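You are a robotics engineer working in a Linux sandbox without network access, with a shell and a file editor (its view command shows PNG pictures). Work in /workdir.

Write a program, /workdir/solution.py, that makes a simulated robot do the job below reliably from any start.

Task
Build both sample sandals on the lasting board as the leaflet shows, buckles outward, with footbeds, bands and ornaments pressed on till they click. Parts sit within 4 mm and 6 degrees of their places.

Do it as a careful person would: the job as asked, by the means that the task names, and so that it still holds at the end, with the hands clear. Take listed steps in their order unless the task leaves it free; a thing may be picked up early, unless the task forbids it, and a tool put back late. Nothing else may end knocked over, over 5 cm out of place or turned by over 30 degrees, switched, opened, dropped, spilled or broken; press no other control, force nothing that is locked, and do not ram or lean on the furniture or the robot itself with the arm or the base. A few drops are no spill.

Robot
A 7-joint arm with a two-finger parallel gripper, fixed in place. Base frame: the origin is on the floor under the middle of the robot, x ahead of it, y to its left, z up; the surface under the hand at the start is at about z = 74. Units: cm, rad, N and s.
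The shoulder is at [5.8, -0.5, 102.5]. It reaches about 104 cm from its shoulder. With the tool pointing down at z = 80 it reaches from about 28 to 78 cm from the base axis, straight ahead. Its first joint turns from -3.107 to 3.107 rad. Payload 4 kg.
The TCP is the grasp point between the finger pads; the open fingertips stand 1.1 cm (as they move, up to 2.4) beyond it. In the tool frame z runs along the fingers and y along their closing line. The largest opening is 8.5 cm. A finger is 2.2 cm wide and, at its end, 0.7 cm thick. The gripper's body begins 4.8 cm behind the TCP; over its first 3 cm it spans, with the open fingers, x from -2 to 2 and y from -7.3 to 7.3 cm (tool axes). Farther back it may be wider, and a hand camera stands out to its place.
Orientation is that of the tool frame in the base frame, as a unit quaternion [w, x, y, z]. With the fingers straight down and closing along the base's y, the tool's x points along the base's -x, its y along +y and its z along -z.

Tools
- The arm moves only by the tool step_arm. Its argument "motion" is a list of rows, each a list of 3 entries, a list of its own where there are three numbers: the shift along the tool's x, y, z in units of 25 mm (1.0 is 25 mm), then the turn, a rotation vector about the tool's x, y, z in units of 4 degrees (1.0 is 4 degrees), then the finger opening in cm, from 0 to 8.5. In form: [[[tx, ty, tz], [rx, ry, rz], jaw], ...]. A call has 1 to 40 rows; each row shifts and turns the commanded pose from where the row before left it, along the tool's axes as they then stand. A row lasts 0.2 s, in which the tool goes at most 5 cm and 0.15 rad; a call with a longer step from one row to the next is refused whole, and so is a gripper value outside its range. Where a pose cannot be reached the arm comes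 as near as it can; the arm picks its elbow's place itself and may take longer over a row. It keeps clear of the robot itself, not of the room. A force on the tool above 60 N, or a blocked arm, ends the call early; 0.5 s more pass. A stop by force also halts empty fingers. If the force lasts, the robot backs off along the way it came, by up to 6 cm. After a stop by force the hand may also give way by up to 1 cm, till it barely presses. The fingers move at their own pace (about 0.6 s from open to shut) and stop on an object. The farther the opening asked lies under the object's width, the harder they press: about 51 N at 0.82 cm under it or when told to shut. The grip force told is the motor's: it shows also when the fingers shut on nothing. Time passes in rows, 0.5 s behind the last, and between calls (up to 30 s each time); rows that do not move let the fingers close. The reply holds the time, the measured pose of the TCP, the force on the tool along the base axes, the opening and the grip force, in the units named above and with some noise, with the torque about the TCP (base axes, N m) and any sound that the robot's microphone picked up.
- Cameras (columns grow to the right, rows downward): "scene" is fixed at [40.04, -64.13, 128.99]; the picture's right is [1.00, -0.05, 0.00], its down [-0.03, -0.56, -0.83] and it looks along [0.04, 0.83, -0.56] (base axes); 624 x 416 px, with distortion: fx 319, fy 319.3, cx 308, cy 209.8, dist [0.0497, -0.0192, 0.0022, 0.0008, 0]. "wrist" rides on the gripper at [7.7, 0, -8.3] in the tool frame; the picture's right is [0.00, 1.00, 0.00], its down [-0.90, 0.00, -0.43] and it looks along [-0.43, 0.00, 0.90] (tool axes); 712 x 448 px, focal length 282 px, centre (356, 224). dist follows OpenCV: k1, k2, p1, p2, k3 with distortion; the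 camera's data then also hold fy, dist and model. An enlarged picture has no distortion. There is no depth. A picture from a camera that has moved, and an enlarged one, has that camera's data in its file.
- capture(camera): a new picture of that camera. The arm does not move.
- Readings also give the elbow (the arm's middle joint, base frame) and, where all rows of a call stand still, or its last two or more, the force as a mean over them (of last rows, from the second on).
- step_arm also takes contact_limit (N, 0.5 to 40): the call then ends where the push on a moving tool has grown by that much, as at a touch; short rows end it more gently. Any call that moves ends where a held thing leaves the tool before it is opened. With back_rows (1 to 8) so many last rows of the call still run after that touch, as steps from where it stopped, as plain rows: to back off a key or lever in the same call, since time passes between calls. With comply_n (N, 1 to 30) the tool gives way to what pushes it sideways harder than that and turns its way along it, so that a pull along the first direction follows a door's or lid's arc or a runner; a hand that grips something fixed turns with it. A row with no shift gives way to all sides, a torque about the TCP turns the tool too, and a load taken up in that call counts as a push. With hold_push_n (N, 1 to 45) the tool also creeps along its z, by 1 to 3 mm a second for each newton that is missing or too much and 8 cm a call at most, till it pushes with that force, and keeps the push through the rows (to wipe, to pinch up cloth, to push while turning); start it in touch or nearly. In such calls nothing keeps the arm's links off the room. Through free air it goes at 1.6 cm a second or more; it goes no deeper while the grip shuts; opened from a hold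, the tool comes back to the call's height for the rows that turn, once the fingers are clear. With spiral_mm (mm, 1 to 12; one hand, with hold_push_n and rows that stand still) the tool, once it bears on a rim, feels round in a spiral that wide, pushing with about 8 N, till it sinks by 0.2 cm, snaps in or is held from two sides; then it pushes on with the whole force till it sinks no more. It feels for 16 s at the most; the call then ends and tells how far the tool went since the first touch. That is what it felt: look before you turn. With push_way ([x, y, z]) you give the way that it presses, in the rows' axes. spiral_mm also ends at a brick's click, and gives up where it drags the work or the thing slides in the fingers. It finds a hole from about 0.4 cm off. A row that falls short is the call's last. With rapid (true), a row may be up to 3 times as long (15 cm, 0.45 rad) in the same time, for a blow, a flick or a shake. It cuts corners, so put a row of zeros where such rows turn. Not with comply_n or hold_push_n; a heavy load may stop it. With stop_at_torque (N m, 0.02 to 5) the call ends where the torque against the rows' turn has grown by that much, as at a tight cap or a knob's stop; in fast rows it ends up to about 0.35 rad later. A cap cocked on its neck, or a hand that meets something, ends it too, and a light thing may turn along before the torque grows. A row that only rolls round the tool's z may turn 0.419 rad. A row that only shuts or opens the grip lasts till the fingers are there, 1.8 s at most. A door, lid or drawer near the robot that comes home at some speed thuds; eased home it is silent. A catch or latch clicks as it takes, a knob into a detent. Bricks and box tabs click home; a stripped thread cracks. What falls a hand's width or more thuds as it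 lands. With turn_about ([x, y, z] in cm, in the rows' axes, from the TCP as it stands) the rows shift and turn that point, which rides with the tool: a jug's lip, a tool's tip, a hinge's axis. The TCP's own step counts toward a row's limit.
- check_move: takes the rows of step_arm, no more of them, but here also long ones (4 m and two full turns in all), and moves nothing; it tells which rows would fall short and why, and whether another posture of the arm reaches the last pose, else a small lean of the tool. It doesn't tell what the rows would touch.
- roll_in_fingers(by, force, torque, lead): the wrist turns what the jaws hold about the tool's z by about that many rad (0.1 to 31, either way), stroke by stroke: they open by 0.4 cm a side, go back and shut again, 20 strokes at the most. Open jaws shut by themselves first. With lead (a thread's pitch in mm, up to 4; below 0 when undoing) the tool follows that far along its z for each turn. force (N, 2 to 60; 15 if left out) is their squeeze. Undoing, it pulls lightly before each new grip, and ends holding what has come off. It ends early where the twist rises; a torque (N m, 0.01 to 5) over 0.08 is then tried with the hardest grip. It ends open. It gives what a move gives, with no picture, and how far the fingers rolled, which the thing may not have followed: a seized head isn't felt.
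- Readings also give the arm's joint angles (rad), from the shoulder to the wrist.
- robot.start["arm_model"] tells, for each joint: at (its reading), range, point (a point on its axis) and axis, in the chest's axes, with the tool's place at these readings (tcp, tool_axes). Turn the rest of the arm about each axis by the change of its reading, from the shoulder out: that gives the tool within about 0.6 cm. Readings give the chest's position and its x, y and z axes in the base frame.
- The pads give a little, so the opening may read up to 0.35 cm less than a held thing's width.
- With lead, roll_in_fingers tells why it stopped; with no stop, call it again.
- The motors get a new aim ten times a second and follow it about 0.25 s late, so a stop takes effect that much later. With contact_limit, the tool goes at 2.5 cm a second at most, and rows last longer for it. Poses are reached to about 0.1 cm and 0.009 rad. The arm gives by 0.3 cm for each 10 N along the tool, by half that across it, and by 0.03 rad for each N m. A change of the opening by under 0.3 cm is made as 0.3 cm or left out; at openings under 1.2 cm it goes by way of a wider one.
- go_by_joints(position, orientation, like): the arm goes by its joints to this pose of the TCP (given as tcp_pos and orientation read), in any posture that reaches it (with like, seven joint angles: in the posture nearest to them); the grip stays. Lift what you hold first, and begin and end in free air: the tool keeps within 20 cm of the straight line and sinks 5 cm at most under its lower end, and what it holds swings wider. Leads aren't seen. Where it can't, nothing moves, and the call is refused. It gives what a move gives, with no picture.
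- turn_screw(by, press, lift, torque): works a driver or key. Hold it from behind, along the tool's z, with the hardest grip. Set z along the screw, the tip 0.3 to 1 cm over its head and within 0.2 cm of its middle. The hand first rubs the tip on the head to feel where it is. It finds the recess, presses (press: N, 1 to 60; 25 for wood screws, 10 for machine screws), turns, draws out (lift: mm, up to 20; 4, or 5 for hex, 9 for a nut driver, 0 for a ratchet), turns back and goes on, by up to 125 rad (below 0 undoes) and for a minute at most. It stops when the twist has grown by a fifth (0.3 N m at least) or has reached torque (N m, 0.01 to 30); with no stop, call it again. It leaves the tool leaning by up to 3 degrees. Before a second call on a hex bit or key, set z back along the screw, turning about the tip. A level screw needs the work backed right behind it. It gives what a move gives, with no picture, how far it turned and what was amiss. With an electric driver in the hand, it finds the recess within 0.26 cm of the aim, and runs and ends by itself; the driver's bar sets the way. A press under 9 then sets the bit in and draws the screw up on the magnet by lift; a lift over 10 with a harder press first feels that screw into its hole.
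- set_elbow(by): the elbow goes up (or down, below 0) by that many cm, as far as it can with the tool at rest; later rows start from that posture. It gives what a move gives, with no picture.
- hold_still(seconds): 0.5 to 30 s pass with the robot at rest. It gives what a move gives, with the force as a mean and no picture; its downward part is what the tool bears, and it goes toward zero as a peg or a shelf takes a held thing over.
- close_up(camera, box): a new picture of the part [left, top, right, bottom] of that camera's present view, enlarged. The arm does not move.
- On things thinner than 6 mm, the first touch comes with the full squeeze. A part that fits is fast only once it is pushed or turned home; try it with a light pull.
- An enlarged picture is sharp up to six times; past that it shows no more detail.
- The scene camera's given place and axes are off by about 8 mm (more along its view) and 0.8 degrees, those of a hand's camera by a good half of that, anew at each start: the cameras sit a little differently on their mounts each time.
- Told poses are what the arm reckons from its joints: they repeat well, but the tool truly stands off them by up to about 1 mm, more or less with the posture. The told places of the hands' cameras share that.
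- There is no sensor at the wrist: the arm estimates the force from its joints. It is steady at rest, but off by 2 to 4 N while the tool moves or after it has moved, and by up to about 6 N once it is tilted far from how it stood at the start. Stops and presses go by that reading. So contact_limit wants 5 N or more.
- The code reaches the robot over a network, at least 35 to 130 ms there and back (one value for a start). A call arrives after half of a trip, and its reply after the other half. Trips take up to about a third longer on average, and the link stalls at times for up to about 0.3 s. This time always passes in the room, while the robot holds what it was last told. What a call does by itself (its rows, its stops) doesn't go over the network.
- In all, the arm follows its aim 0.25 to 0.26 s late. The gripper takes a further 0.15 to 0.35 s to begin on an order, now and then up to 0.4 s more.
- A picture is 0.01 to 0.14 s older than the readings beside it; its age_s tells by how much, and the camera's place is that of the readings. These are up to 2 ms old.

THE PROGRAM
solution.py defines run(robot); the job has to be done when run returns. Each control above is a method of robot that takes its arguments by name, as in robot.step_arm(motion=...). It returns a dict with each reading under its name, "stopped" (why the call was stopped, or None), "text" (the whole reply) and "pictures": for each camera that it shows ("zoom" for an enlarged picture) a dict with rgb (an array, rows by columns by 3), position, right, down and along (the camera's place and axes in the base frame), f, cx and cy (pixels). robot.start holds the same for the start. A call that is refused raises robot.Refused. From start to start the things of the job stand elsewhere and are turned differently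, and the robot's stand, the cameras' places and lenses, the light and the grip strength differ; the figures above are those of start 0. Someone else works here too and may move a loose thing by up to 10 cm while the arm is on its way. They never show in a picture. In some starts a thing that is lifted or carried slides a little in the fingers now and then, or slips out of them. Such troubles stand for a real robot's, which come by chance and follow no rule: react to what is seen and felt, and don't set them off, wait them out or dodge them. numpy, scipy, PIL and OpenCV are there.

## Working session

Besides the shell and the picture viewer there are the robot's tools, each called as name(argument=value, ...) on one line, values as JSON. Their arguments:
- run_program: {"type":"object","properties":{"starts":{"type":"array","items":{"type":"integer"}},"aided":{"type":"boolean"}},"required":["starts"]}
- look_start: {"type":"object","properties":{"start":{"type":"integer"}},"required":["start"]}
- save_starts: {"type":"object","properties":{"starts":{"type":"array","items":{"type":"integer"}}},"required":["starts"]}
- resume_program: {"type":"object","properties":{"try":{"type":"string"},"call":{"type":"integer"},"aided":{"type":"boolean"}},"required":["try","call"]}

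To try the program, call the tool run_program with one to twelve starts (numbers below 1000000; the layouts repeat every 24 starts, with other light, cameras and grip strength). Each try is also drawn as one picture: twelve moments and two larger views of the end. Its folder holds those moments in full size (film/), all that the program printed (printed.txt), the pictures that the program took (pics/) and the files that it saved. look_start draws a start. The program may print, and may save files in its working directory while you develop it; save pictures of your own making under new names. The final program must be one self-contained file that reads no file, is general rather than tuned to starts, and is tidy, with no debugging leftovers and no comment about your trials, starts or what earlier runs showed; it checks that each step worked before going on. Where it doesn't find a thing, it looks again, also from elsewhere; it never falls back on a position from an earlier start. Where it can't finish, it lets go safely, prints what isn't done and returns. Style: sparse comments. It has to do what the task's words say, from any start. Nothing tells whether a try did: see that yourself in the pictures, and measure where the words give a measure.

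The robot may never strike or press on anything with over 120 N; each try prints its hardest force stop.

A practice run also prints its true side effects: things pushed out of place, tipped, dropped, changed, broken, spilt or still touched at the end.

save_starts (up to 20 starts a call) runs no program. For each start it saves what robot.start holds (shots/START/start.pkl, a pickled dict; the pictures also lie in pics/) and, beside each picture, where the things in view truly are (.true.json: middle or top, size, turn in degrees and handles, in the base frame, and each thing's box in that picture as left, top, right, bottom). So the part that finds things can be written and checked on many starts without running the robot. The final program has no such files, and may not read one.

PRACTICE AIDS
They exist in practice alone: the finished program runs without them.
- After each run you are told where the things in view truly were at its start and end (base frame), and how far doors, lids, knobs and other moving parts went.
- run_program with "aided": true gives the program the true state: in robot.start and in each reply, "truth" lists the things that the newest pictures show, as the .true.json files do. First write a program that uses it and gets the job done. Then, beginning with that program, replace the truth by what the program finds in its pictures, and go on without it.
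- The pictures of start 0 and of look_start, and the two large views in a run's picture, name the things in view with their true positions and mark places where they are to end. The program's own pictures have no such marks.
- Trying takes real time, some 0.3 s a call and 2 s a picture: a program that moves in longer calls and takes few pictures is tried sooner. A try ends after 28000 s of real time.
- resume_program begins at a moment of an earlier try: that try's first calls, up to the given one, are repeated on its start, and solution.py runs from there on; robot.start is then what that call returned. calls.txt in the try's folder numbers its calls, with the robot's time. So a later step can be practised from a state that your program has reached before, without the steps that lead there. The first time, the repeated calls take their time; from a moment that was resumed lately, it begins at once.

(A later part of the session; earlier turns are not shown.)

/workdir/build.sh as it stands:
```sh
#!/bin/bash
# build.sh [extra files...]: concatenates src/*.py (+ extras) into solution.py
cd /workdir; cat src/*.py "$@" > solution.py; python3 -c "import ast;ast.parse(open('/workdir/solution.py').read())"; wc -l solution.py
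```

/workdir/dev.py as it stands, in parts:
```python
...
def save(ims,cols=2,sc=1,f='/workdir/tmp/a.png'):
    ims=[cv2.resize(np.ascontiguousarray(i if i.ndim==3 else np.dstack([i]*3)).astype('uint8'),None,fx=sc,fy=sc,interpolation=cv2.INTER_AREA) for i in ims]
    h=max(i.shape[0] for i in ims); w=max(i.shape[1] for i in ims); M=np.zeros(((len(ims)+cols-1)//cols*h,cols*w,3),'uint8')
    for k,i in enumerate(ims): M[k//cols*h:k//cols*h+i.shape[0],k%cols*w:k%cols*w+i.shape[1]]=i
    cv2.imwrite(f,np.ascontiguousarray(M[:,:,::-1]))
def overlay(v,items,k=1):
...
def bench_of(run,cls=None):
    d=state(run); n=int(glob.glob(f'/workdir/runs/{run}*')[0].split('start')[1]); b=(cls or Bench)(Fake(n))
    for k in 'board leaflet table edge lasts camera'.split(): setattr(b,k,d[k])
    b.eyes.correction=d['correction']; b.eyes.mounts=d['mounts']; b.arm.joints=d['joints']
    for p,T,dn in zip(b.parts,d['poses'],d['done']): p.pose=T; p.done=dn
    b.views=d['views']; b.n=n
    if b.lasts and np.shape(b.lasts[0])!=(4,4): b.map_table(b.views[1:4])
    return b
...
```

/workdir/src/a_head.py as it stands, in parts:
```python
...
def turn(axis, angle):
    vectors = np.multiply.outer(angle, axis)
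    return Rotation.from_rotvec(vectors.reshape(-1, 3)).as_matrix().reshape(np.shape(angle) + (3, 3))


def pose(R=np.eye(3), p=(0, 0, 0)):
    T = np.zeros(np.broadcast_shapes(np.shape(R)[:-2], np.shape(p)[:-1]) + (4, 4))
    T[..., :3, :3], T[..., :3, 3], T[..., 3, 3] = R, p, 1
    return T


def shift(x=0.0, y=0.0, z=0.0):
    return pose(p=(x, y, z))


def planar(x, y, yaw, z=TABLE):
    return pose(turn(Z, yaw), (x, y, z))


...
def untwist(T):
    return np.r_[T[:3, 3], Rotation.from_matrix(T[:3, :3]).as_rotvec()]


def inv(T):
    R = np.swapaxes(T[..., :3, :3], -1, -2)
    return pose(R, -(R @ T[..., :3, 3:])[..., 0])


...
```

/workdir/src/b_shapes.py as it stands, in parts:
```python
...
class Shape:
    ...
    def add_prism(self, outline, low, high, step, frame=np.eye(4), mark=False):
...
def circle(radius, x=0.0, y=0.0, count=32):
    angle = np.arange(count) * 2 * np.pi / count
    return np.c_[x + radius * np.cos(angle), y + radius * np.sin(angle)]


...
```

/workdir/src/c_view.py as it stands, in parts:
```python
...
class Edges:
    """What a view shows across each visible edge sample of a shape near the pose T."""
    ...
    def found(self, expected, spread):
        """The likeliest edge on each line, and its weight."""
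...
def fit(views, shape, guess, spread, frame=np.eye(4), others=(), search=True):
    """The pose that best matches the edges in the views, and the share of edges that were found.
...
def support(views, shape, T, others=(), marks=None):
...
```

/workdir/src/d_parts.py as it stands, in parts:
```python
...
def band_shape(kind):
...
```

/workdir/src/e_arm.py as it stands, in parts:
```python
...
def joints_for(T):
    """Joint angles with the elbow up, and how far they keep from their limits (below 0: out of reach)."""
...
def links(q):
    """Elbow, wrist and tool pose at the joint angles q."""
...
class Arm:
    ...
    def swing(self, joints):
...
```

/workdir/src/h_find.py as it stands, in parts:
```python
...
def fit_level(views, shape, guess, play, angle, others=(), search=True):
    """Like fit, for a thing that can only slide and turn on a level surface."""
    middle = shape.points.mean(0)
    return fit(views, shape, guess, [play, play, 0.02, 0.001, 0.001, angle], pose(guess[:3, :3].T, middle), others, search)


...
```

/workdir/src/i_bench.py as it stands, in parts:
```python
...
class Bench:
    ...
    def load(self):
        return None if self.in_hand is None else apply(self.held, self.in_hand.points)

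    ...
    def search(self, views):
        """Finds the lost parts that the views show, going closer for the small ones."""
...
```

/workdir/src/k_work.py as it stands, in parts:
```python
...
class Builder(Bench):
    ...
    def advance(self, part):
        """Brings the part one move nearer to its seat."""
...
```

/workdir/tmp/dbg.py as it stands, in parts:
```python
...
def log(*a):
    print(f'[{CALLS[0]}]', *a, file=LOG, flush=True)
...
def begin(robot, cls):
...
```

View /workdir/tmp/a.png

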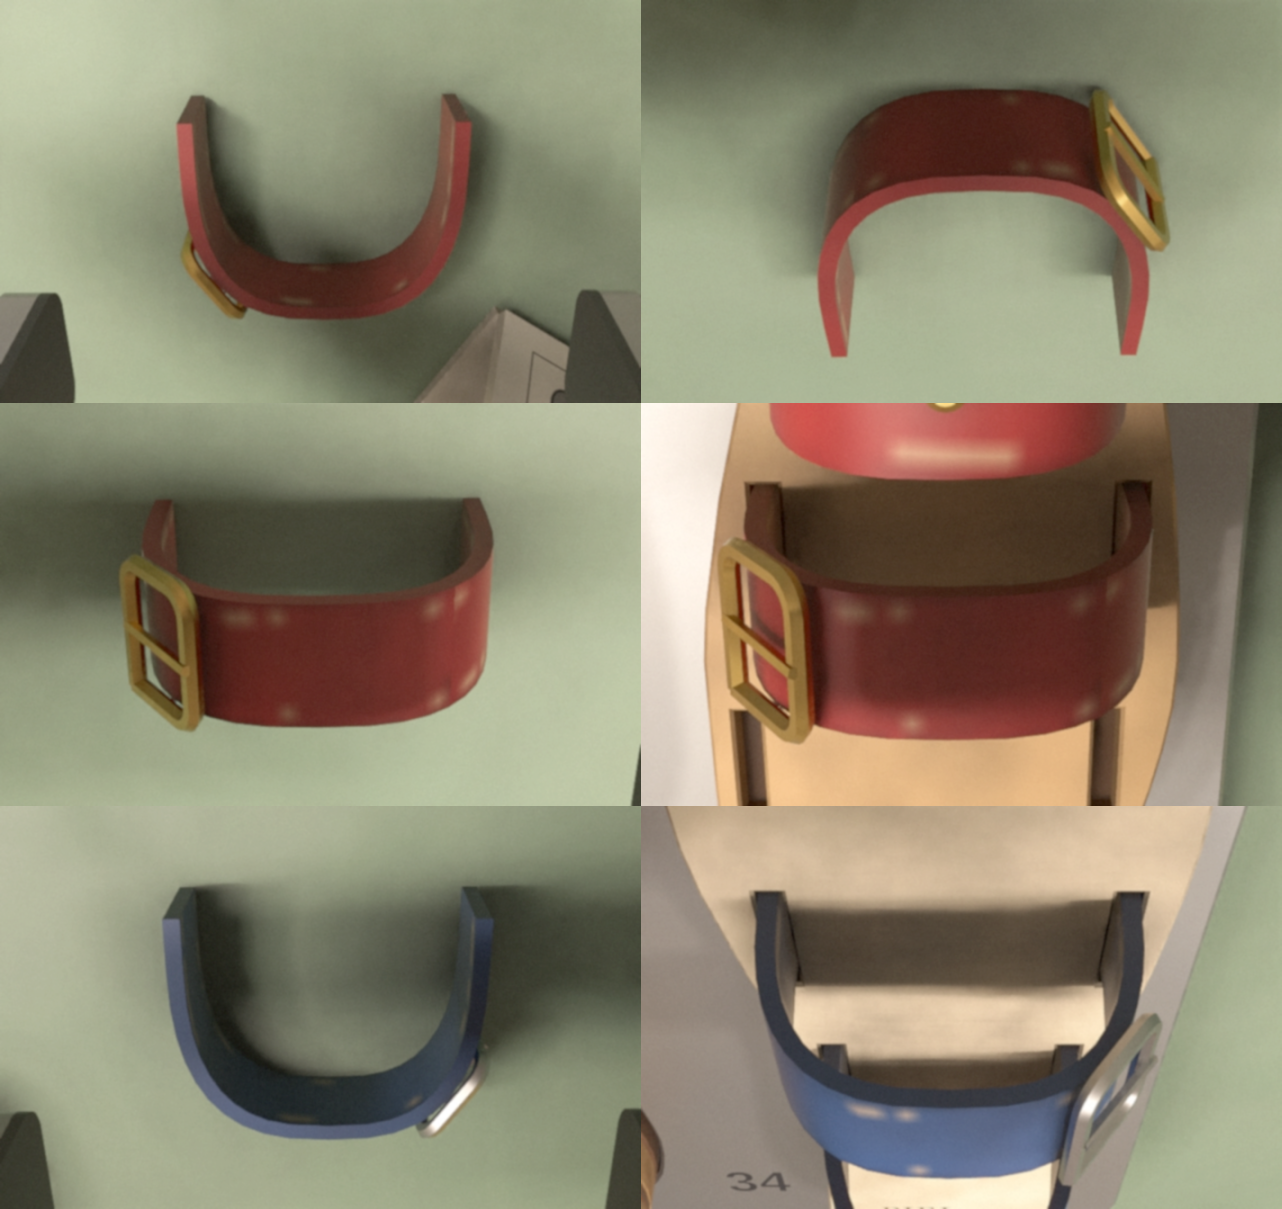

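```bash
cd /workdir; cat > tmp/q2.py <<'E'
exec(open('/workdir/dev.py').read())
b=bench_of('021'); V={v.call:v for v in b.views}
C={k:pickle.loads(v) for k,v in pickle.load(open('runs/021_start0/cks.pkl','rb')).items()}
ims=[]
for call,ck,i in ((460,457,8),(476,472,8),(494,489,8),(511,511,8),(514,511,9),(529,526,9),(547,547,9)):
    p=b.parts[i]; v=V[call]; out=[]
    for f in (0,np.pi):
        T,s=fit_level([v],p.shape,C[ck]['poses'][i]@planar(0,0,f,0),0.6,0.1)
        out+=[round(s,2),round(support([v],p.shape,T,marks=True),2)]
        if call in(460,494,529): ims.append(overlay(v,[(p.shape,T)]))
    print(call,out)
save(ims,2,0.9)
E
python tmp/q2.py
```

```text
460 [np.float64(0.87), np.float64(0.2), np.float64(0.93), np.float64(0.63)]
476 [np.float64(0.8), np.float64(0.28), np.float64(0.9), np.float64(0.7)]
494 [np.float64(0.72), np.float64(0.2), np.float64(0.88), np.float64(0.72)]
511 [np.float64(0.69), np.float64(0.31), np.float64(0.83), np.float64(0.77)]
514 [np.float64(0.9), np.float64(0.44), np.float64(0.87), np.float64(0.23)]
529 [np.float64(0.9), np.float64(0.65), np.float64(0.8), np.float64(0.13)]
547 [np.float64(0.82), np.float64(0.64), np.float64(0.68), np.float64(0.16)]
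```

View /workdir/tmp/a.png

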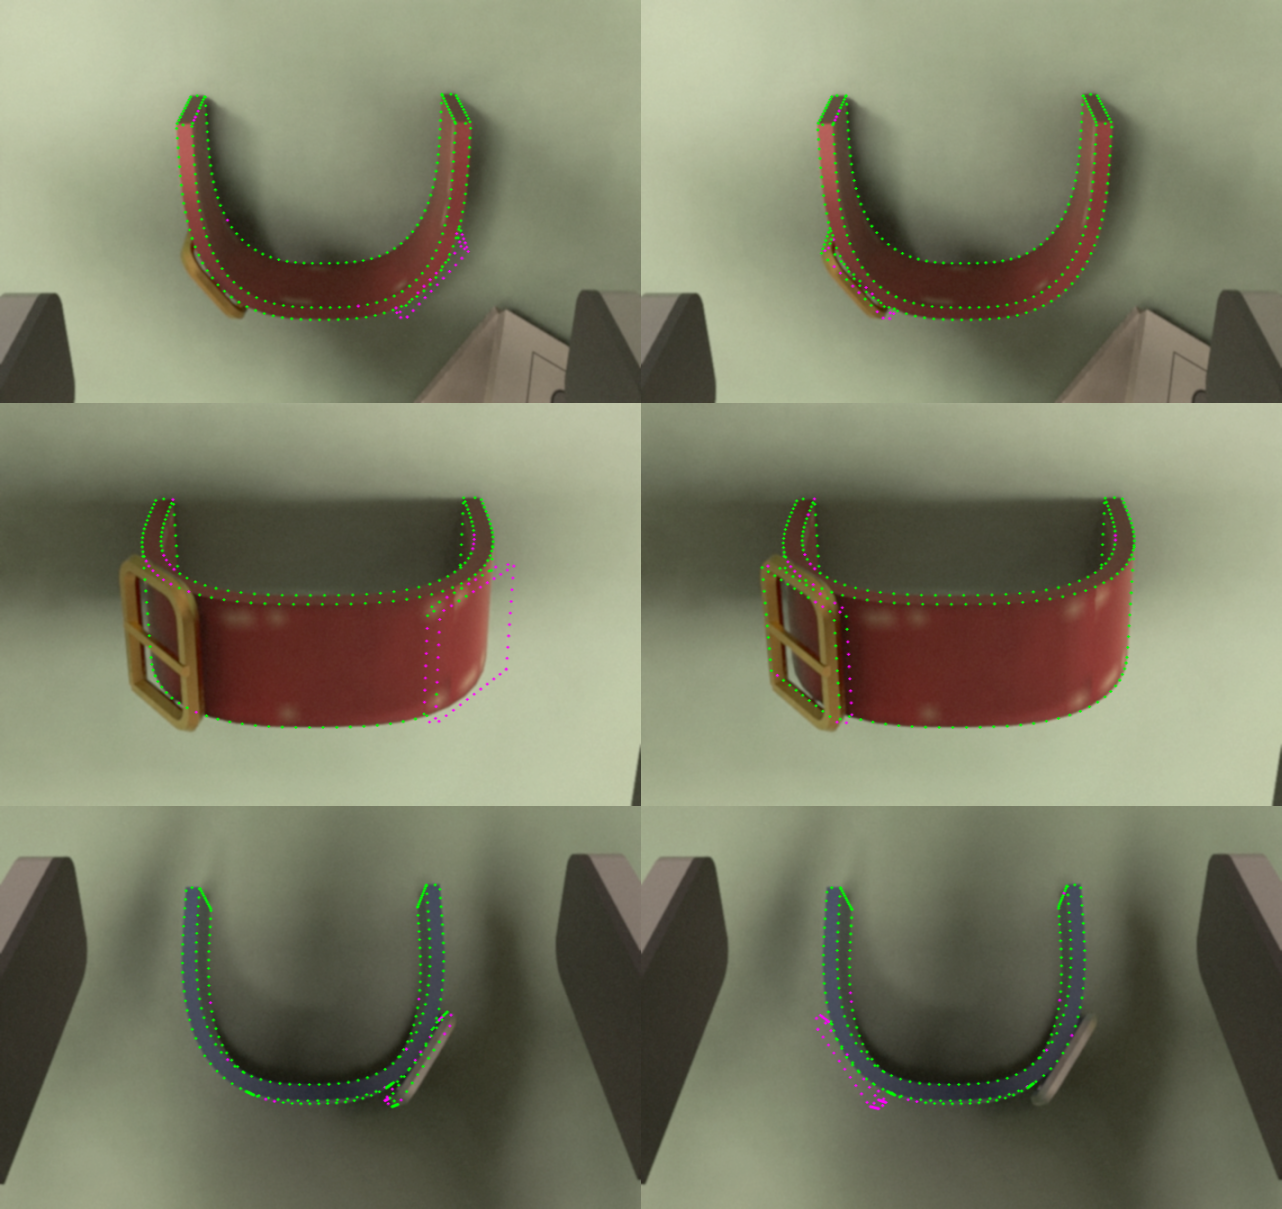

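```bash
cd /workdir; cat > tmp/q3.py <<'E'
exec(open('/workdir/dev.py').read())
from scipy.optimize import minimize
b=bench_of('021'); V={v.call:v for v in b.views}
C={k:pickle.loads(v) for k,v in pickle.load(open('runs/021_start0/cks.pkl','rb')).items()}
S=[]
for call,ck,i in ((460,457,8),(476,472,8),(494,489,8),(511,511,8),(514,511,9),(529,526,9),(547,547,9)):
    p=b.parts[i]; v=V[call]
    T,s=fit([v],p.shape,C[ck]['poses'][i]@planar(0,0,np.pi*(i==8),0),[.3,.3,.3,.01,.01,.01]); S.append((v,T))
def rounded(l,w,r):
    c=circle(r,count=16); c=np.vstack([c,c[:1]])
    return np.vstack([c[4*k:4*k+5]+np.multiply(s,(l/2-r,w/2-r)) for k,s in enumerate([(1,1),(-1,1),(-1,-1),(1,-1)])])
base=band_shape('toe band')
def make(x):
    sh=band_shape('buckle band'); keep=~sh.marks
    for a in 'points tangents faces_a faces_b smooth marks'.split(): setattr(sh,a,getattr(sh,a)[keep])
    sh.solids=sh.solids[:1]; sh.hulls=sh.hulls[:1]
    sh.add_prism(rounded(x[3],x[4],x[6]),-x[5],x[5],0.15,pose(turn(X,np.radians(x[2])),(0,x[0],x[1])),mark=True); return sh
def score(x):
    sh=make(x); t=0
    for v,T in S:
        e=Edges(v,sh,T,.15); tg,w=e.found(np.zeros(len(e.index)),2.0); t+=(w*np.exp(-.5*(tg/1.5)**2))[e.marks].mean()
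    return t/len(S)
x=np.array([2.38,3.56,-52,1.95,2.1,0.1,0.3]); best=score(x); print(best)
rng=np.random.default_rng(0)
for it in range(350):
    y=x+rng.normal(size=7)*[.03,.03,1.5,.05,.05,.02,.05]*(rng.random(7)<.5); s=score(y)
    if s>best: x,best=y,s
print(x,best); sh=make(x)
for v,T in S: print(round(support([v],sh,T,marks=True),2),round(support([v],sh,T@planar(0,0,np.pi,0),marks=True),2))
save([overlay(v,[(sh,T)]) for v,T in S[:6]],2,0.9)
E
python tmp/q3.py
```

```text
0.17061386536263182
[  2.341   3.581 -52.564   1.763   2.125   0.052   0.38 ] 0.3015151857566006
0.91 0.28
0.7 0.11
0.79 0.26
0.71 0.24
0.82 0.28
0.78 0.12
0.56 0.1
```

View /workdir/tmp/a.png

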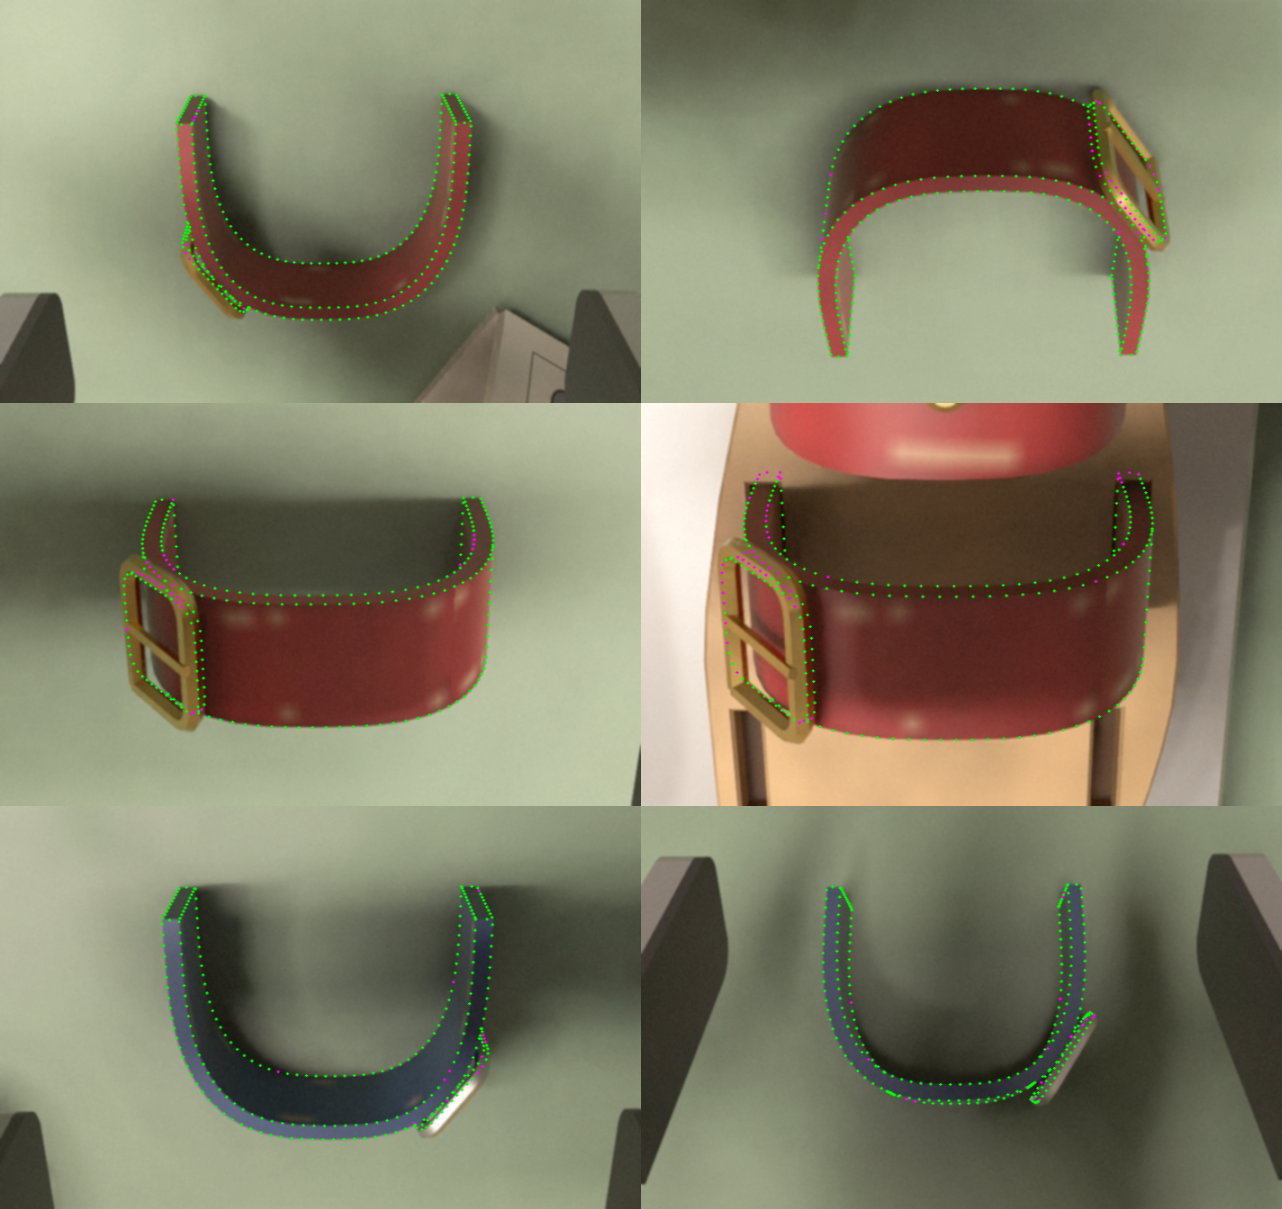

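```bash
cd /workdir; sed -i 's/x=np.array(\[2.38,3.56,-52,1.95,2.1,0.1,0.3\])/x=np.array([2.42,3.63,-52,2.15,2.15,0.1,0.4])/' tmp/q3.py; python tmp/q3.py
```

```text
0.14371162689986416
[  2.355   3.645 -54.309   2.049   1.957   0.135   0.225] 0.31991353691361446
0.89 0.36
0.65 0.16
0.8 0.31
0.78 0.4
0.96 0.2
0.86 0.13
0.76 0.14
```

View /workdir/tmp/a.png

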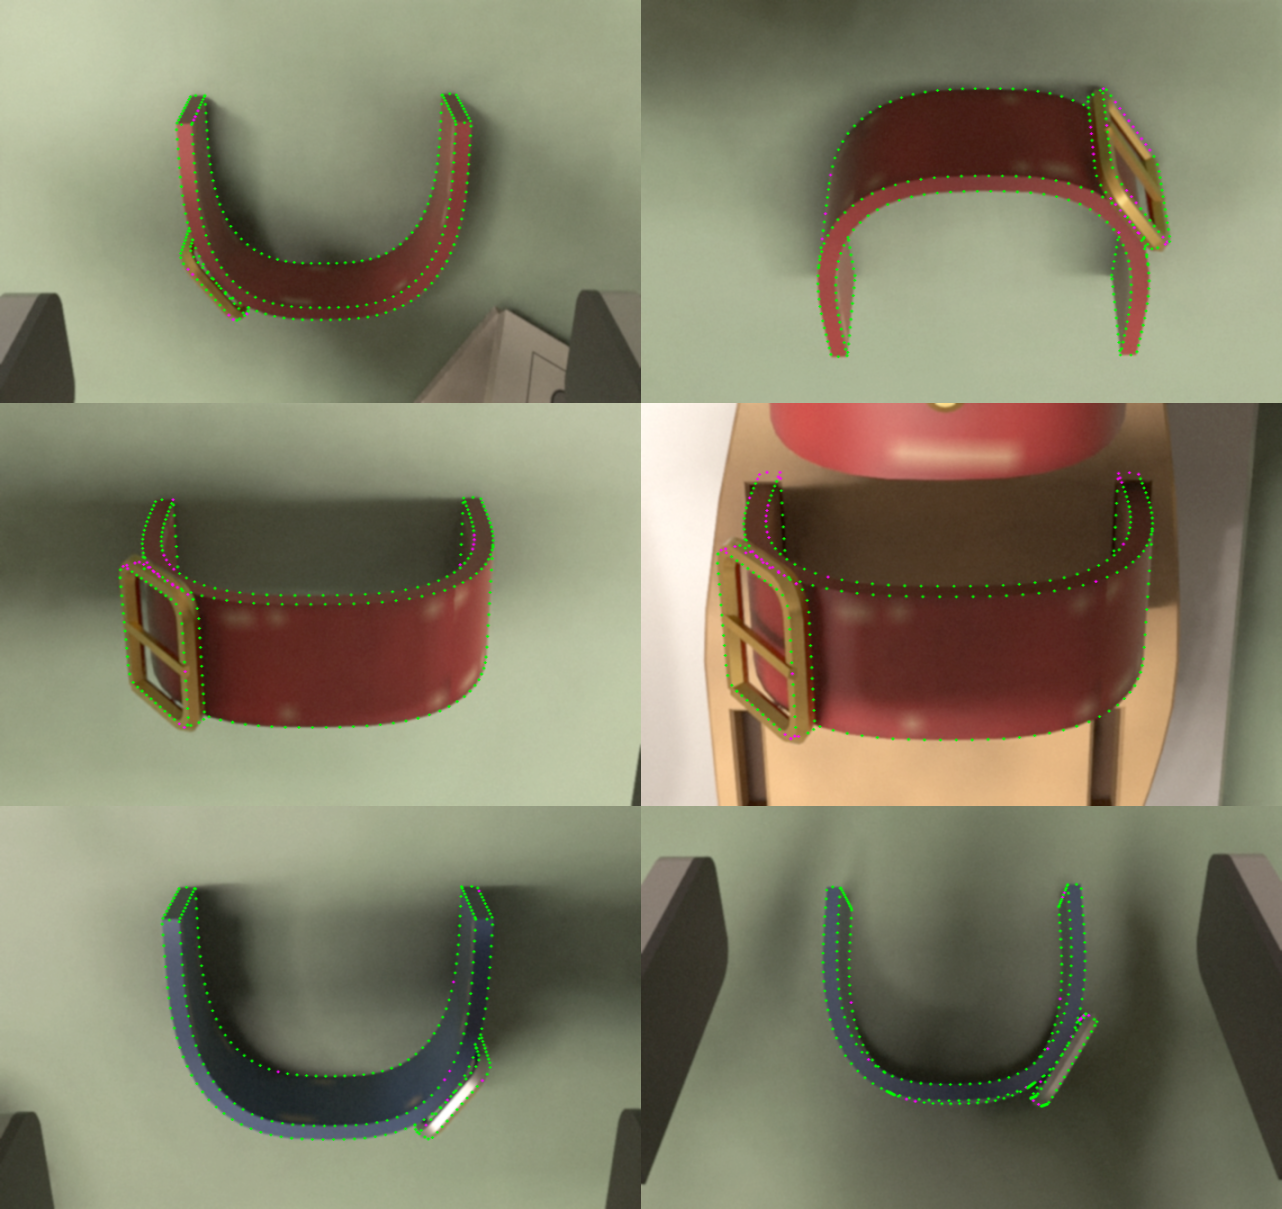

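```bash
cd /workdir; cat > tmp/sw.py <<'E'
exec(open('/workdir/dev.py').read())
import re
L=open(glob.glob(f'runs/{sys.argv[1]}*/log.txt')[0]).read().split('\n')
for i,l in enumerate(L):
    m=re.search(r'swing (\[.*?\]) -> (\[.*?\])',l)
    if m:
        a,c=np.array(eval(m[1])),np.array(eval(m[2])); A,B=links(a)[2],links(c)[2]
        ref='REFUSED' in L[i+1]
        if abs(c-a)[6]>float(sys.argv[2]) or ref: print(l.split()[0],'REF' if ref else '   ',a,(c-a).round(2),A[:3,3].round(0),B[:3,3].round(0))
E
python tmp/sw.py 021 1.0 | cut -c1-170
```

```text
[239]     [ 0.39  0.85  0.03  1.11 -0.01  1.15 -0.37] [ 0.37  0.08 -0.02 -0.15  0.12  0.01  1.28] [64. 22. 87.] [57. 43. 87.]
[240]     [0.76 0.93 0.   0.95 0.12 1.16 0.91] [ 0.38  0.07  0.   -0.15  0.11  0.01  1.28] [57. 44. 87.] [42. 62. 88.]
[248] REF [ 1.12  1.2  -0.03  0.54  0.26  1.24  2.2 ] [-0.05 -0.04  0.01  0.12 -0.27  0.05 -1.7 ] [44. 65. 83.] [39. 62. 81.]
[254]     [ 1.12  1.2  -0.04  0.54  0.28  1.23  2.19] [ 0.01 -0.29  0.02  0.29 -0.03 -0.15 -1.32] [45. 66. 83.] [43. 65. 94.]
[255]     [ 1.13  0.91 -0.03  0.82  0.25  1.09  0.87] [ 0.01 -0.29  0.03  0.29 -0.03 -0.16 -1.32] [42. 65. 95.] [ 40.  61. 105.]
[260]     [ 1.11  0.79  0.    1.26  0.28  0.61 -0.52] [ 0.02  0.18  0.   -0.3   0.01  0.26  1.33] [43. 63. 91.] [44. 65. 87.]
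[261]     [ 1.12  0.97 -0.03  0.96  0.33  0.87  0.79] [ 0.04  0.18  0.03 -0.3  -0.03  0.26  1.34] [44. 65. 87.] [44. 66. 83.]
[268] REF [ 1.14  1.16 -0.03  0.65  0.33  1.14  2.12] [-0.08 -0.03  0.01  0.01 -0.33  0.17 -1.66] [44. 65. 83.] [39. 62. 83.]
[274]     [ 1.14  1.16 -0.05  0.65  0.35  1.14  2.11] [ 0.   -0.27  0.03  0.23 -0.07 -0.11 -1.28] [44. 66. 83.] [43. 65. 94.]
[275]     [ 1.14  0.89 -0.03  0.87  0.29  1.04  0.83] [ 0.   -0.27  0.03  0.23 -0.07 -0.11 -1.28] [43. 65. 95.] [ 40.  62. 105.]
[280]     [ 1.12  0.79  0.02  1.25  0.26  0.61 -0.5 ] [ 0.02  0.18 -0.01 -0.3   0.02  0.27  1.31] [43. 63. 91.] [44. 65. 87.]
[281]     [ 1.13  0.98 -0.02  0.95  0.32  0.88  0.79] [ 0.03  0.18  0.02 -0.31 -0.01  0.26  1.32] [44. 65. 87.] [44. 66. 83.]
[288] REF [ 1.14  1.17 -0.04  0.62  0.35  1.16  2.1 ] [-0.08 -0.04  0.02  0.03 -0.34  0.16 -1.65] [45. 66. 83.] [40. 61. 83.]
[294]     [ 1.14  1.17 -0.06  0.63  0.36  1.16  2.09] [ 0.   -0.27  0.03  0.23 -0.07 -0.11 -1.27] [44. 66. 83.] [43. 65. 94.]
[295]     [ 1.14  0.9  -0.02  0.86  0.28  1.04  0.83] [ 0.01 -0.27  0.02  0.24 -0.06 -0.11 -1.28] [43. 65. 94.] [ 40.  62. 105.]
[300]     [ 1.11  0.79  0.    1.25  0.27  0.62 -0.5 ] [ 0.02  0.19  0.   -0.32  0.02  0.27  1.3 ] [43. 63. 91.] [44. 65. 87.]
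[301]     [ 1.12  0.98 -0.03  0.94  0.32  0.89  0.78] [ 0.04  0.19  0.03 -0.32 -0.01  0.27  1.32] [44. 65. 87.] [44. 66. 83.]
[308] REF [ 1.15  1.18 -0.04  0.61  0.34  1.18  2.08] [-0.09 -0.04  0.02  0.03 -0.33  0.15 -1.64] [44. 66. 82.] [40. 61. 83.]
[314]     [ 1.14  1.18 -0.05  0.6   0.35  1.18  2.08] [ 0.01 -0.28  0.02  0.25 -0.06 -0.12 -1.26] [44. 66. 83.] [42. 65. 95.]
[315]     [ 1.14  0.9  -0.03  0.85  0.29  1.05  0.82] [ 0.01 -0.27  0.03  0.24 -0.07 -0.12 -1.27] [43. 65. 95.] [ 40.  62. 105.]
[320]     [ 1.11  0.8   0.    1.24  0.27  0.63 -0.51] [ 0.02  0.19  0.   -0.33  0.02  0.28  1.29] [43. 63. 91.] [44. 65. 87.]
[321]     [ 1.13  0.99 -0.02  0.91  0.31  0.92  0.78] [ 0.03  0.19  0.02 -0.32  0.    0.27  1.3 ] [44. 65. 87.] [44. 66. 83.]
[328] REF [ 1.16  1.19 -0.02  0.57  0.32  1.2   2.07] [-0.09 -0.04  0.01  0.05 -0.32  0.14 -1.63] [44. 66. 83.] [39. 62. 83.]
[334]     [ 1.16  1.19 -0.03  0.57  0.34  1.2   2.07] [-0.01 -0.28  0.02  0.26 -0.06 -0.13 -1.26] [44. 66. 83.] [43. 65. 95.]
[335]     [ 1.15  0.92 -0.    0.83  0.27  1.07  0.81] [ 0.   -0.28  0.    0.25 -0.05 -0.13 -1.26] [43. 65. 94.] [ 40.  62. 105.]
[340]     [ 1.12  0.79  0.03  1.25  0.25  0.61 -0.49] [ 0.02  0.2  -0.01 -0.34  0.03  0.3   1.27] [43. 63. 91.] [45. 65. 87.]
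[341]     [ 1.13  1.   -0.02  0.9   0.33  0.92  0.76] [ 0.03  0.19  0.02 -0.34 -0.02  0.29  1.3 ] [44. 65. 87.] [44. 66. 83.]
[348] REF [ 1.16  1.2  -0.02  0.54  0.34  1.23  2.05] [-0.09 -0.02  0.01  0.1  -0.34  0.07 -1.61] [44. 66. 83.] [39. 62. 80.]
[354]     [ 1.16  1.2  -0.03  0.55  0.35  1.21  2.04] [-0.01 -0.28  0.01  0.27 -0.07 -0.13 -1.25] [44. 66. 83.] [42. 65. 94.]
[355]     [1.16 0.92 0.01 0.82 0.26 1.07 0.81] [-0.01 -0.28 -0.01  0.26 -0.04 -0.13 -1.26] [43. 65. 94.] [ 40.  62. 105.]
[360]     [ 1.11  0.8   0.    1.23  0.26  0.63 -0.5 ] [ 0.03  0.21  0.   -0.35  0.03  0.3   1.27] [43. 63. 91.] [44. 66. 87.]
[361]     [ 1.12  1.01 -0.04  0.87  0.33  0.95  0.76] [ 0.05  0.2   0.04 -0.35 -0.02  0.29  1.28] [44. 65. 87.] [44. 66. 83.]
[368] REF [ 1.16  1.22 -0.02  0.5   0.33  1.25  2.04] [-0.09 -0.03  0.01  0.12 -0.33  0.07 -1.6 ] [44. 66. 83.] [39. 62. 80.]
[374]     [ 1.16  1.22 -0.03  0.51  0.34  1.25  2.03] [-0.01 -0.29  0.01  0.28 -0.06 -0.16 -1.24] [44. 66. 83.] [43. 66. 95.]
[375]     [ 1.15  0.94 -0.02  0.78  0.28  1.1   0.8 ] [ 0.   -0.3   0.02  0.29 -0.06 -0.16 -1.25] [43. 66. 94.] [ 40.  63. 105.]
[380]     [ 1.11  0.81  0.01  1.22  0.26  0.64 -0.49] [ 0.03  0.2  -0.01 -0.36  0.03  0.31  1.26] [43. 63. 91.] [44. 66. 87.]
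[381]     [ 1.13  1.01 -0.01  0.86  0.3   0.94  0.76] [ 0.04  0.21  0.01 -0.37  0.01  0.32  1.27] [45. 66. 87.] [44. 67. 83.]
[388] REF [ 1.16  1.24 -0.05  0.47  0.36  1.28  2.02] [-0.09 -0.04  0.02  0.13 -0.35  0.05 -1.59] [44. 66. 83.] [39. 62. 80.]
[406] REF [ 1.22  1.18 -0.01  0.64  0.49  1.14  1.84] [-0.15 -0.03  0.01 -0.01 -0.47  0.18 -1.47] [44. 67. 83.] [40. 62. 82.]
[412]     [ 1.22  1.18 -0.02  0.64  0.5   1.15  1.85] [-0.07 -0.54  0.02  0.43 -0.28 -0.2  -2.3 ] [44. 67. 83.] [ 40.  62. 105.]
[417]     [ 1.12  0.81  0.03  1.21  0.24  0.63 -0.48] [ 0.11  0.38 -0.03 -0.57  0.25  0.52  2.32] [44. 64. 91.] [44. 67. 83.]
[424]     [ 1.22  1.19 -0.01  0.62  0.49  1.16  1.84] [-0.67 -0.21  0.01  0.18 -0.44  0.13 -1.32] [44. 67. 83.] [65. 34. 89.]
[425]     [0.55 0.98 0.02 0.8  0.03 1.29 0.53] [-0.68 -0.2  -0.02  0.17 -0.42  0.13 -1.32] [65. 34. 89.] [67.  4. 98.]
[444]     [ 0.72  0.48 -0.01  1.76  0.9   0.56 -2.42] [ 0.    0.16  0.01 -0.09  0.1  -0.05  1.96] [58. 29. 96.] [62. 32. 91.]
[445]     [ 0.71  0.64 -0.    1.67  1.    0.51 -0.46] [-0.01  0.16  0.   -0.09  0.1  -0.05  1.96] [62. 31. 91.] [65. 33. 85.]
[458]     [ 0.72  0.72 -0.04  1.64  1.11  0.52  1.48] [ 0.28  0.24  0.04 -0.6  -1.08  0.56 -1.91] [62. 34. 88.] [42. 54. 83.]
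[473]     [ 1.17  1.03  0.02  0.88  0.06  1.2  -1.17] [ 0.11 -0.03 -0.01  0.15  0.3  -0.1   1.27] [35. 60. 83.] [34. 59. 82.]
[474]     [ 1.27  1.   -0.    1.03  0.38  1.1   0.1 ] [ 0.12 -0.03  0.    0.15  0.29 -0.1   1.28] [35. 59. 82.] [33. 60. 83.]
[481]     [ 1.38  0.97 -0.04  1.17  0.7   1.02  1.36] [ 0.04  0.09  0.02  0.02  0.26  0.05 -1.81] [33. 60. 83.] [37. 59. 81.]
[482]     [ 1.43  1.06  0.    1.19  0.94  1.06 -0.44] [ 0.04  0.09  0.    0.03  0.28  0.05 -1.82] [36. 59. 81.] [38. 60. 81.]
[491]     [ 1.04  1.14  0.    0.46 -0.03  1.56 -2.22] [ 0.    0.    0.    0.07  0.   -0.07  2.16] [40. 60. 88.] [40. 60. 86.]
[492]     [ 1.04  1.15 -0.02  0.51 -0.01  1.5  -0.07] [ 0.    0.    0.02  0.07 -0.02 -0.08  2.17] [40. 60. 86.] [40. 60. 84.]
[499]     [ 1.04  1.16 -0.03  0.56  0.    1.43  2.09] [-0.31 -0.21  0.02  0.44  0.   -0.25 -1.26] [40. 61. 84.] [53. 43. 84.]
[500]     [ 0.72  0.95 -0.03  1.    0.02  1.18  0.82] [-0.29 -0.21  0.03  0.44 -0.01 -0.25 -1.26] [53. 43. 84.] [56. 23. 85.]
[519]     [-0.04  0.59 -0.01  1.84  0.01  0.64 -0.01] [ 0.03  0.24  0.01 -0.42  0.08  0.23 -1.35] [52. -2. 83.] [62. -3. 80.]
[527]     [ 0.02  0.8   0.04  1.4   0.05  0.92 -1.33] [ 0.41  0.17 -0.04  0.1   0.96  0.24 -1.07] [62. -2. 82.] [62. -1. 83.]
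[535]     [ 0.83  0.41 -0.01  1.9   1.    0.58 -2.39] [-0.02  0.16  0.01 -0.08  0.12 -0.04  1.83] [52. 30. 96.] [56. 32. 91.]
[536]     [ 0.79  0.57 -0.02  1.82  1.13  0.54 -0.56] [ 0.    0.17  0.02 -0.08  0.12 -0.05  1.81] [56. 32. 91.] [59. 33. 84.]
[582]     [ 1.    1.12 -0.03  0.79 -0.23  0.8   0.53] [-0.31 -0.23  0.02  0.22  0.36  0.18 -1.36] [44. 71. 83.] [62. 43. 89.]
[583]     [ 0.69  0.9   0.    1.01  0.12  0.99 -0.82] [-0.32 -0.23  0.    0.23  0.37  0.18 -1.37] [62. 42. 88.] [66.  9. 97.]
[592]     [ 0.39  0.93  0.05  1.23  0.44  1.2  -2.13] [-0.37  0.   -0.02  0.02 -0.65  0.07  2.24] [62.  7. 83.] [56.  6. 81.]
[593]     [ 0.02  0.93  0.03  1.26 -0.22  1.26  0.12] [-0.36  0.   -0.03  0.02 -0.65  0.08  2.24] [56.  6. 80.] [64.  4. 89.]
[616]     [ 0.83  0.63 -0.02  1.85  1.24  0.52  1.21] [-0.46 -0.19  0.02  0.03 -1.24  0.18 -1.06] [54. 33. 87.] [48. 16. 88.]
[672]     [ 0.45  0.68  0.03  1.36 -0.02  1.1  -1.22] [ 0.18 -0.03 -0.03  0.33  0.02 -0.3   1.16] [56. 23. 90.] [45. 28. 83.]
```

```bash
cd /workdir; cat > tmp/x8.py <<'E'
class Exp(Builder):
    def put_down(s, place):
        arm = s.arm; q0 = arm.joints.copy(); goal = joints_for(shift(z=4) @ place @ inv(s.held))[0]; mid = (q0 + goal) / 2
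        def test(name, q, back=True):
            try: arm.swing(q); ok = True
            except Trouble: ok = False
            print(name, q.round(2), ok)
            if ok and back:
                try: arm.swing(q0)
                except Trouble: print('  no way back')
        e = np.eye(7)
        test('mid', mid); test('quarter', (q0 + mid) / 2); test('j7 only', q0 + (mid - q0) * e[6]); test('no j7', mid - (mid - q0) * e[6])
        test('raised', mid - 0.1 * e[1]); test('q5', mid + 0.1 * e[4]); test('q5-', mid - 0.1 * e[4]); test('q4', mid + 0.2 * e[3] - 0.1 * e[1] - 0.1 * e[5]); test('q3', mid + 0.1 * e[2]); test('q1', mid + 0.1 * e[0]); test('q1-', mid - 0.1 * e[0])
        T = links(mid)[2]
        print(arm.robot.check_move(motion=[[(untwist(inv(arm.aim) @ T)[:3] / 2.5).tolist(), (np.degrees(untwist(inv(arm.aim) @ T)[3:]) / 4).tolist(), arm.jaw]])['text'])
        raise SystemExit
def run(robot):
    b = begin(robot, Exp)
    try: b.advance(b.parts[7])
    except SystemExit: pass
E
./build.sh tmp/dbg.py tmp/res.py tmp/x8.py
```

```text
1783 solution.py
```

resume_program(try="020_start0", call=236)

```text
start 0: the program ran to its end; ended at 520 s after 32 calls; force stops 0; side effects: sp instep r is still touched; picture: runs/022_start0/film.png
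truly, at the start (base frame, cm): left outsole middle [63.0, 10.5, 75.1], turned 92.0 degrees; left midsole middle [72.7, 58.9, 74.5], turned 88.0 degrees; right outsole middle [62.1, 45.8, 75.1], turned 93.0 degrees; right midsole middle [70.6, 0.4, 74.5], turned 90.0 degrees; left footbed middle [62.9, -18.4, 74.5], turned -37.0 degrees; toe band middle [47.1, 7.7, 75.0], turned 7.0 degrees; flower ornament middle [46.6, 44.9, 74.5], turned -92.0 degrees; buckle band middle [41.3, 54.1, 75.0], turned -56.0 degrees; instep band middle [36.6, 1.7, 75.1], turned 54.0 degrees; concho ornament middle [46.0, 15.3, 74.5], turned 112.0 degrees; right footbed middle [61.8, 74.9, 74.5], turned 46.0 degrees; toe band middle [43.9, 73.1, 75.0], turned 171.0 degrees; flower ornament middle [45.0, 28.5, 74.5], turned 168.0 degrees; buckle band middle [51.4, -0.9, 75.0], turned -91.0 degrees; instep band middle [46.4, 66.1, 75.1], turned 105.0 degrees; concho ornament middle [50.8, 53.7, 74.5], turned -17.0 degrees
truly, at the end (base frame, cm): left outsole middle [62.1, 22.8, 76.7], turned 90.0 degrees; left midsole middle [62.2, 22.8, 76.9], turned 90.0 degrees; right outsole middle [62.0, 33.4, 76.7], turned 90.0 degrees; right midsole middle [62.0, 33.4, 76.9], turned 90.0 degrees; left footbed middle [62.1, 22.8, 78.0], turned 90.0 degrees; toe band middle [47.1, 7.7, 75.0], turned 7.0 degrees; flower ornament middle [46.6, 44.9, 74.5], turned -92.0 degrees; buckle band middle [41.3, 54.1, 75.0], turned -56.0 degrees; instep band middle [63.3, 22.6, 80.8], turned -90.0 degrees; concho ornament middle [46.0, 15.3, 74.5], turned 112.0 degrees; right footbed middle [62.0, 33.4, 78.0], turned 90.0 degrees; toe band middle [43.9, 73.1, 75.0], turned 171.0 degrees; flower ornament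 middle [45.0, 28.5, 74.5], turned 168.0 degrees; buckle band middle [51.4, -0.9, 75.0], turned -91.0 degrees; instep band middle [46.5, 66.1, 81.5], turned 104.0 degrees; concho ornament middle [50.8, 53.7, 74.5], turned -17.0 degrees
mid [ 1.06  1.16 -0.03  0.66  0.    1.28  0.5 ] False
quarter [ 1.09  1.18 -0.05  0.6   0.15  1.26  1.34] True
j7 only [ 1.12  1.19 -0.06  0.55  0.29  1.24  0.5 ] True
no j7 [ 1.06  1.16 -0.03  0.66  0.    1.28  2.19] True
raised [ 1.06  1.06 -0.03  0.66  0.    1.28  0.5 ] False
q5 [ 1.06  1.16 -0.03  0.66  0.1   1.28  0.5 ] True
q5- [ 1.06  1.16 -0.03  0.66 -0.1   1.28  0.5 ] False
q4 [ 1.06  1.06 -0.03  0.86  0.    1.18  0.5 ] True
q3 [1.06 1.16 0.07 0.66 0.   1.28 0.5 ] True
q1 [ 1.16  1.16 -0.03  0.66  0.    1.28  0.5 ] True
q1- [ 0.96  1.16 -0.03  0.66  0.    1.28  0.5 ] True
every row is in reach
```

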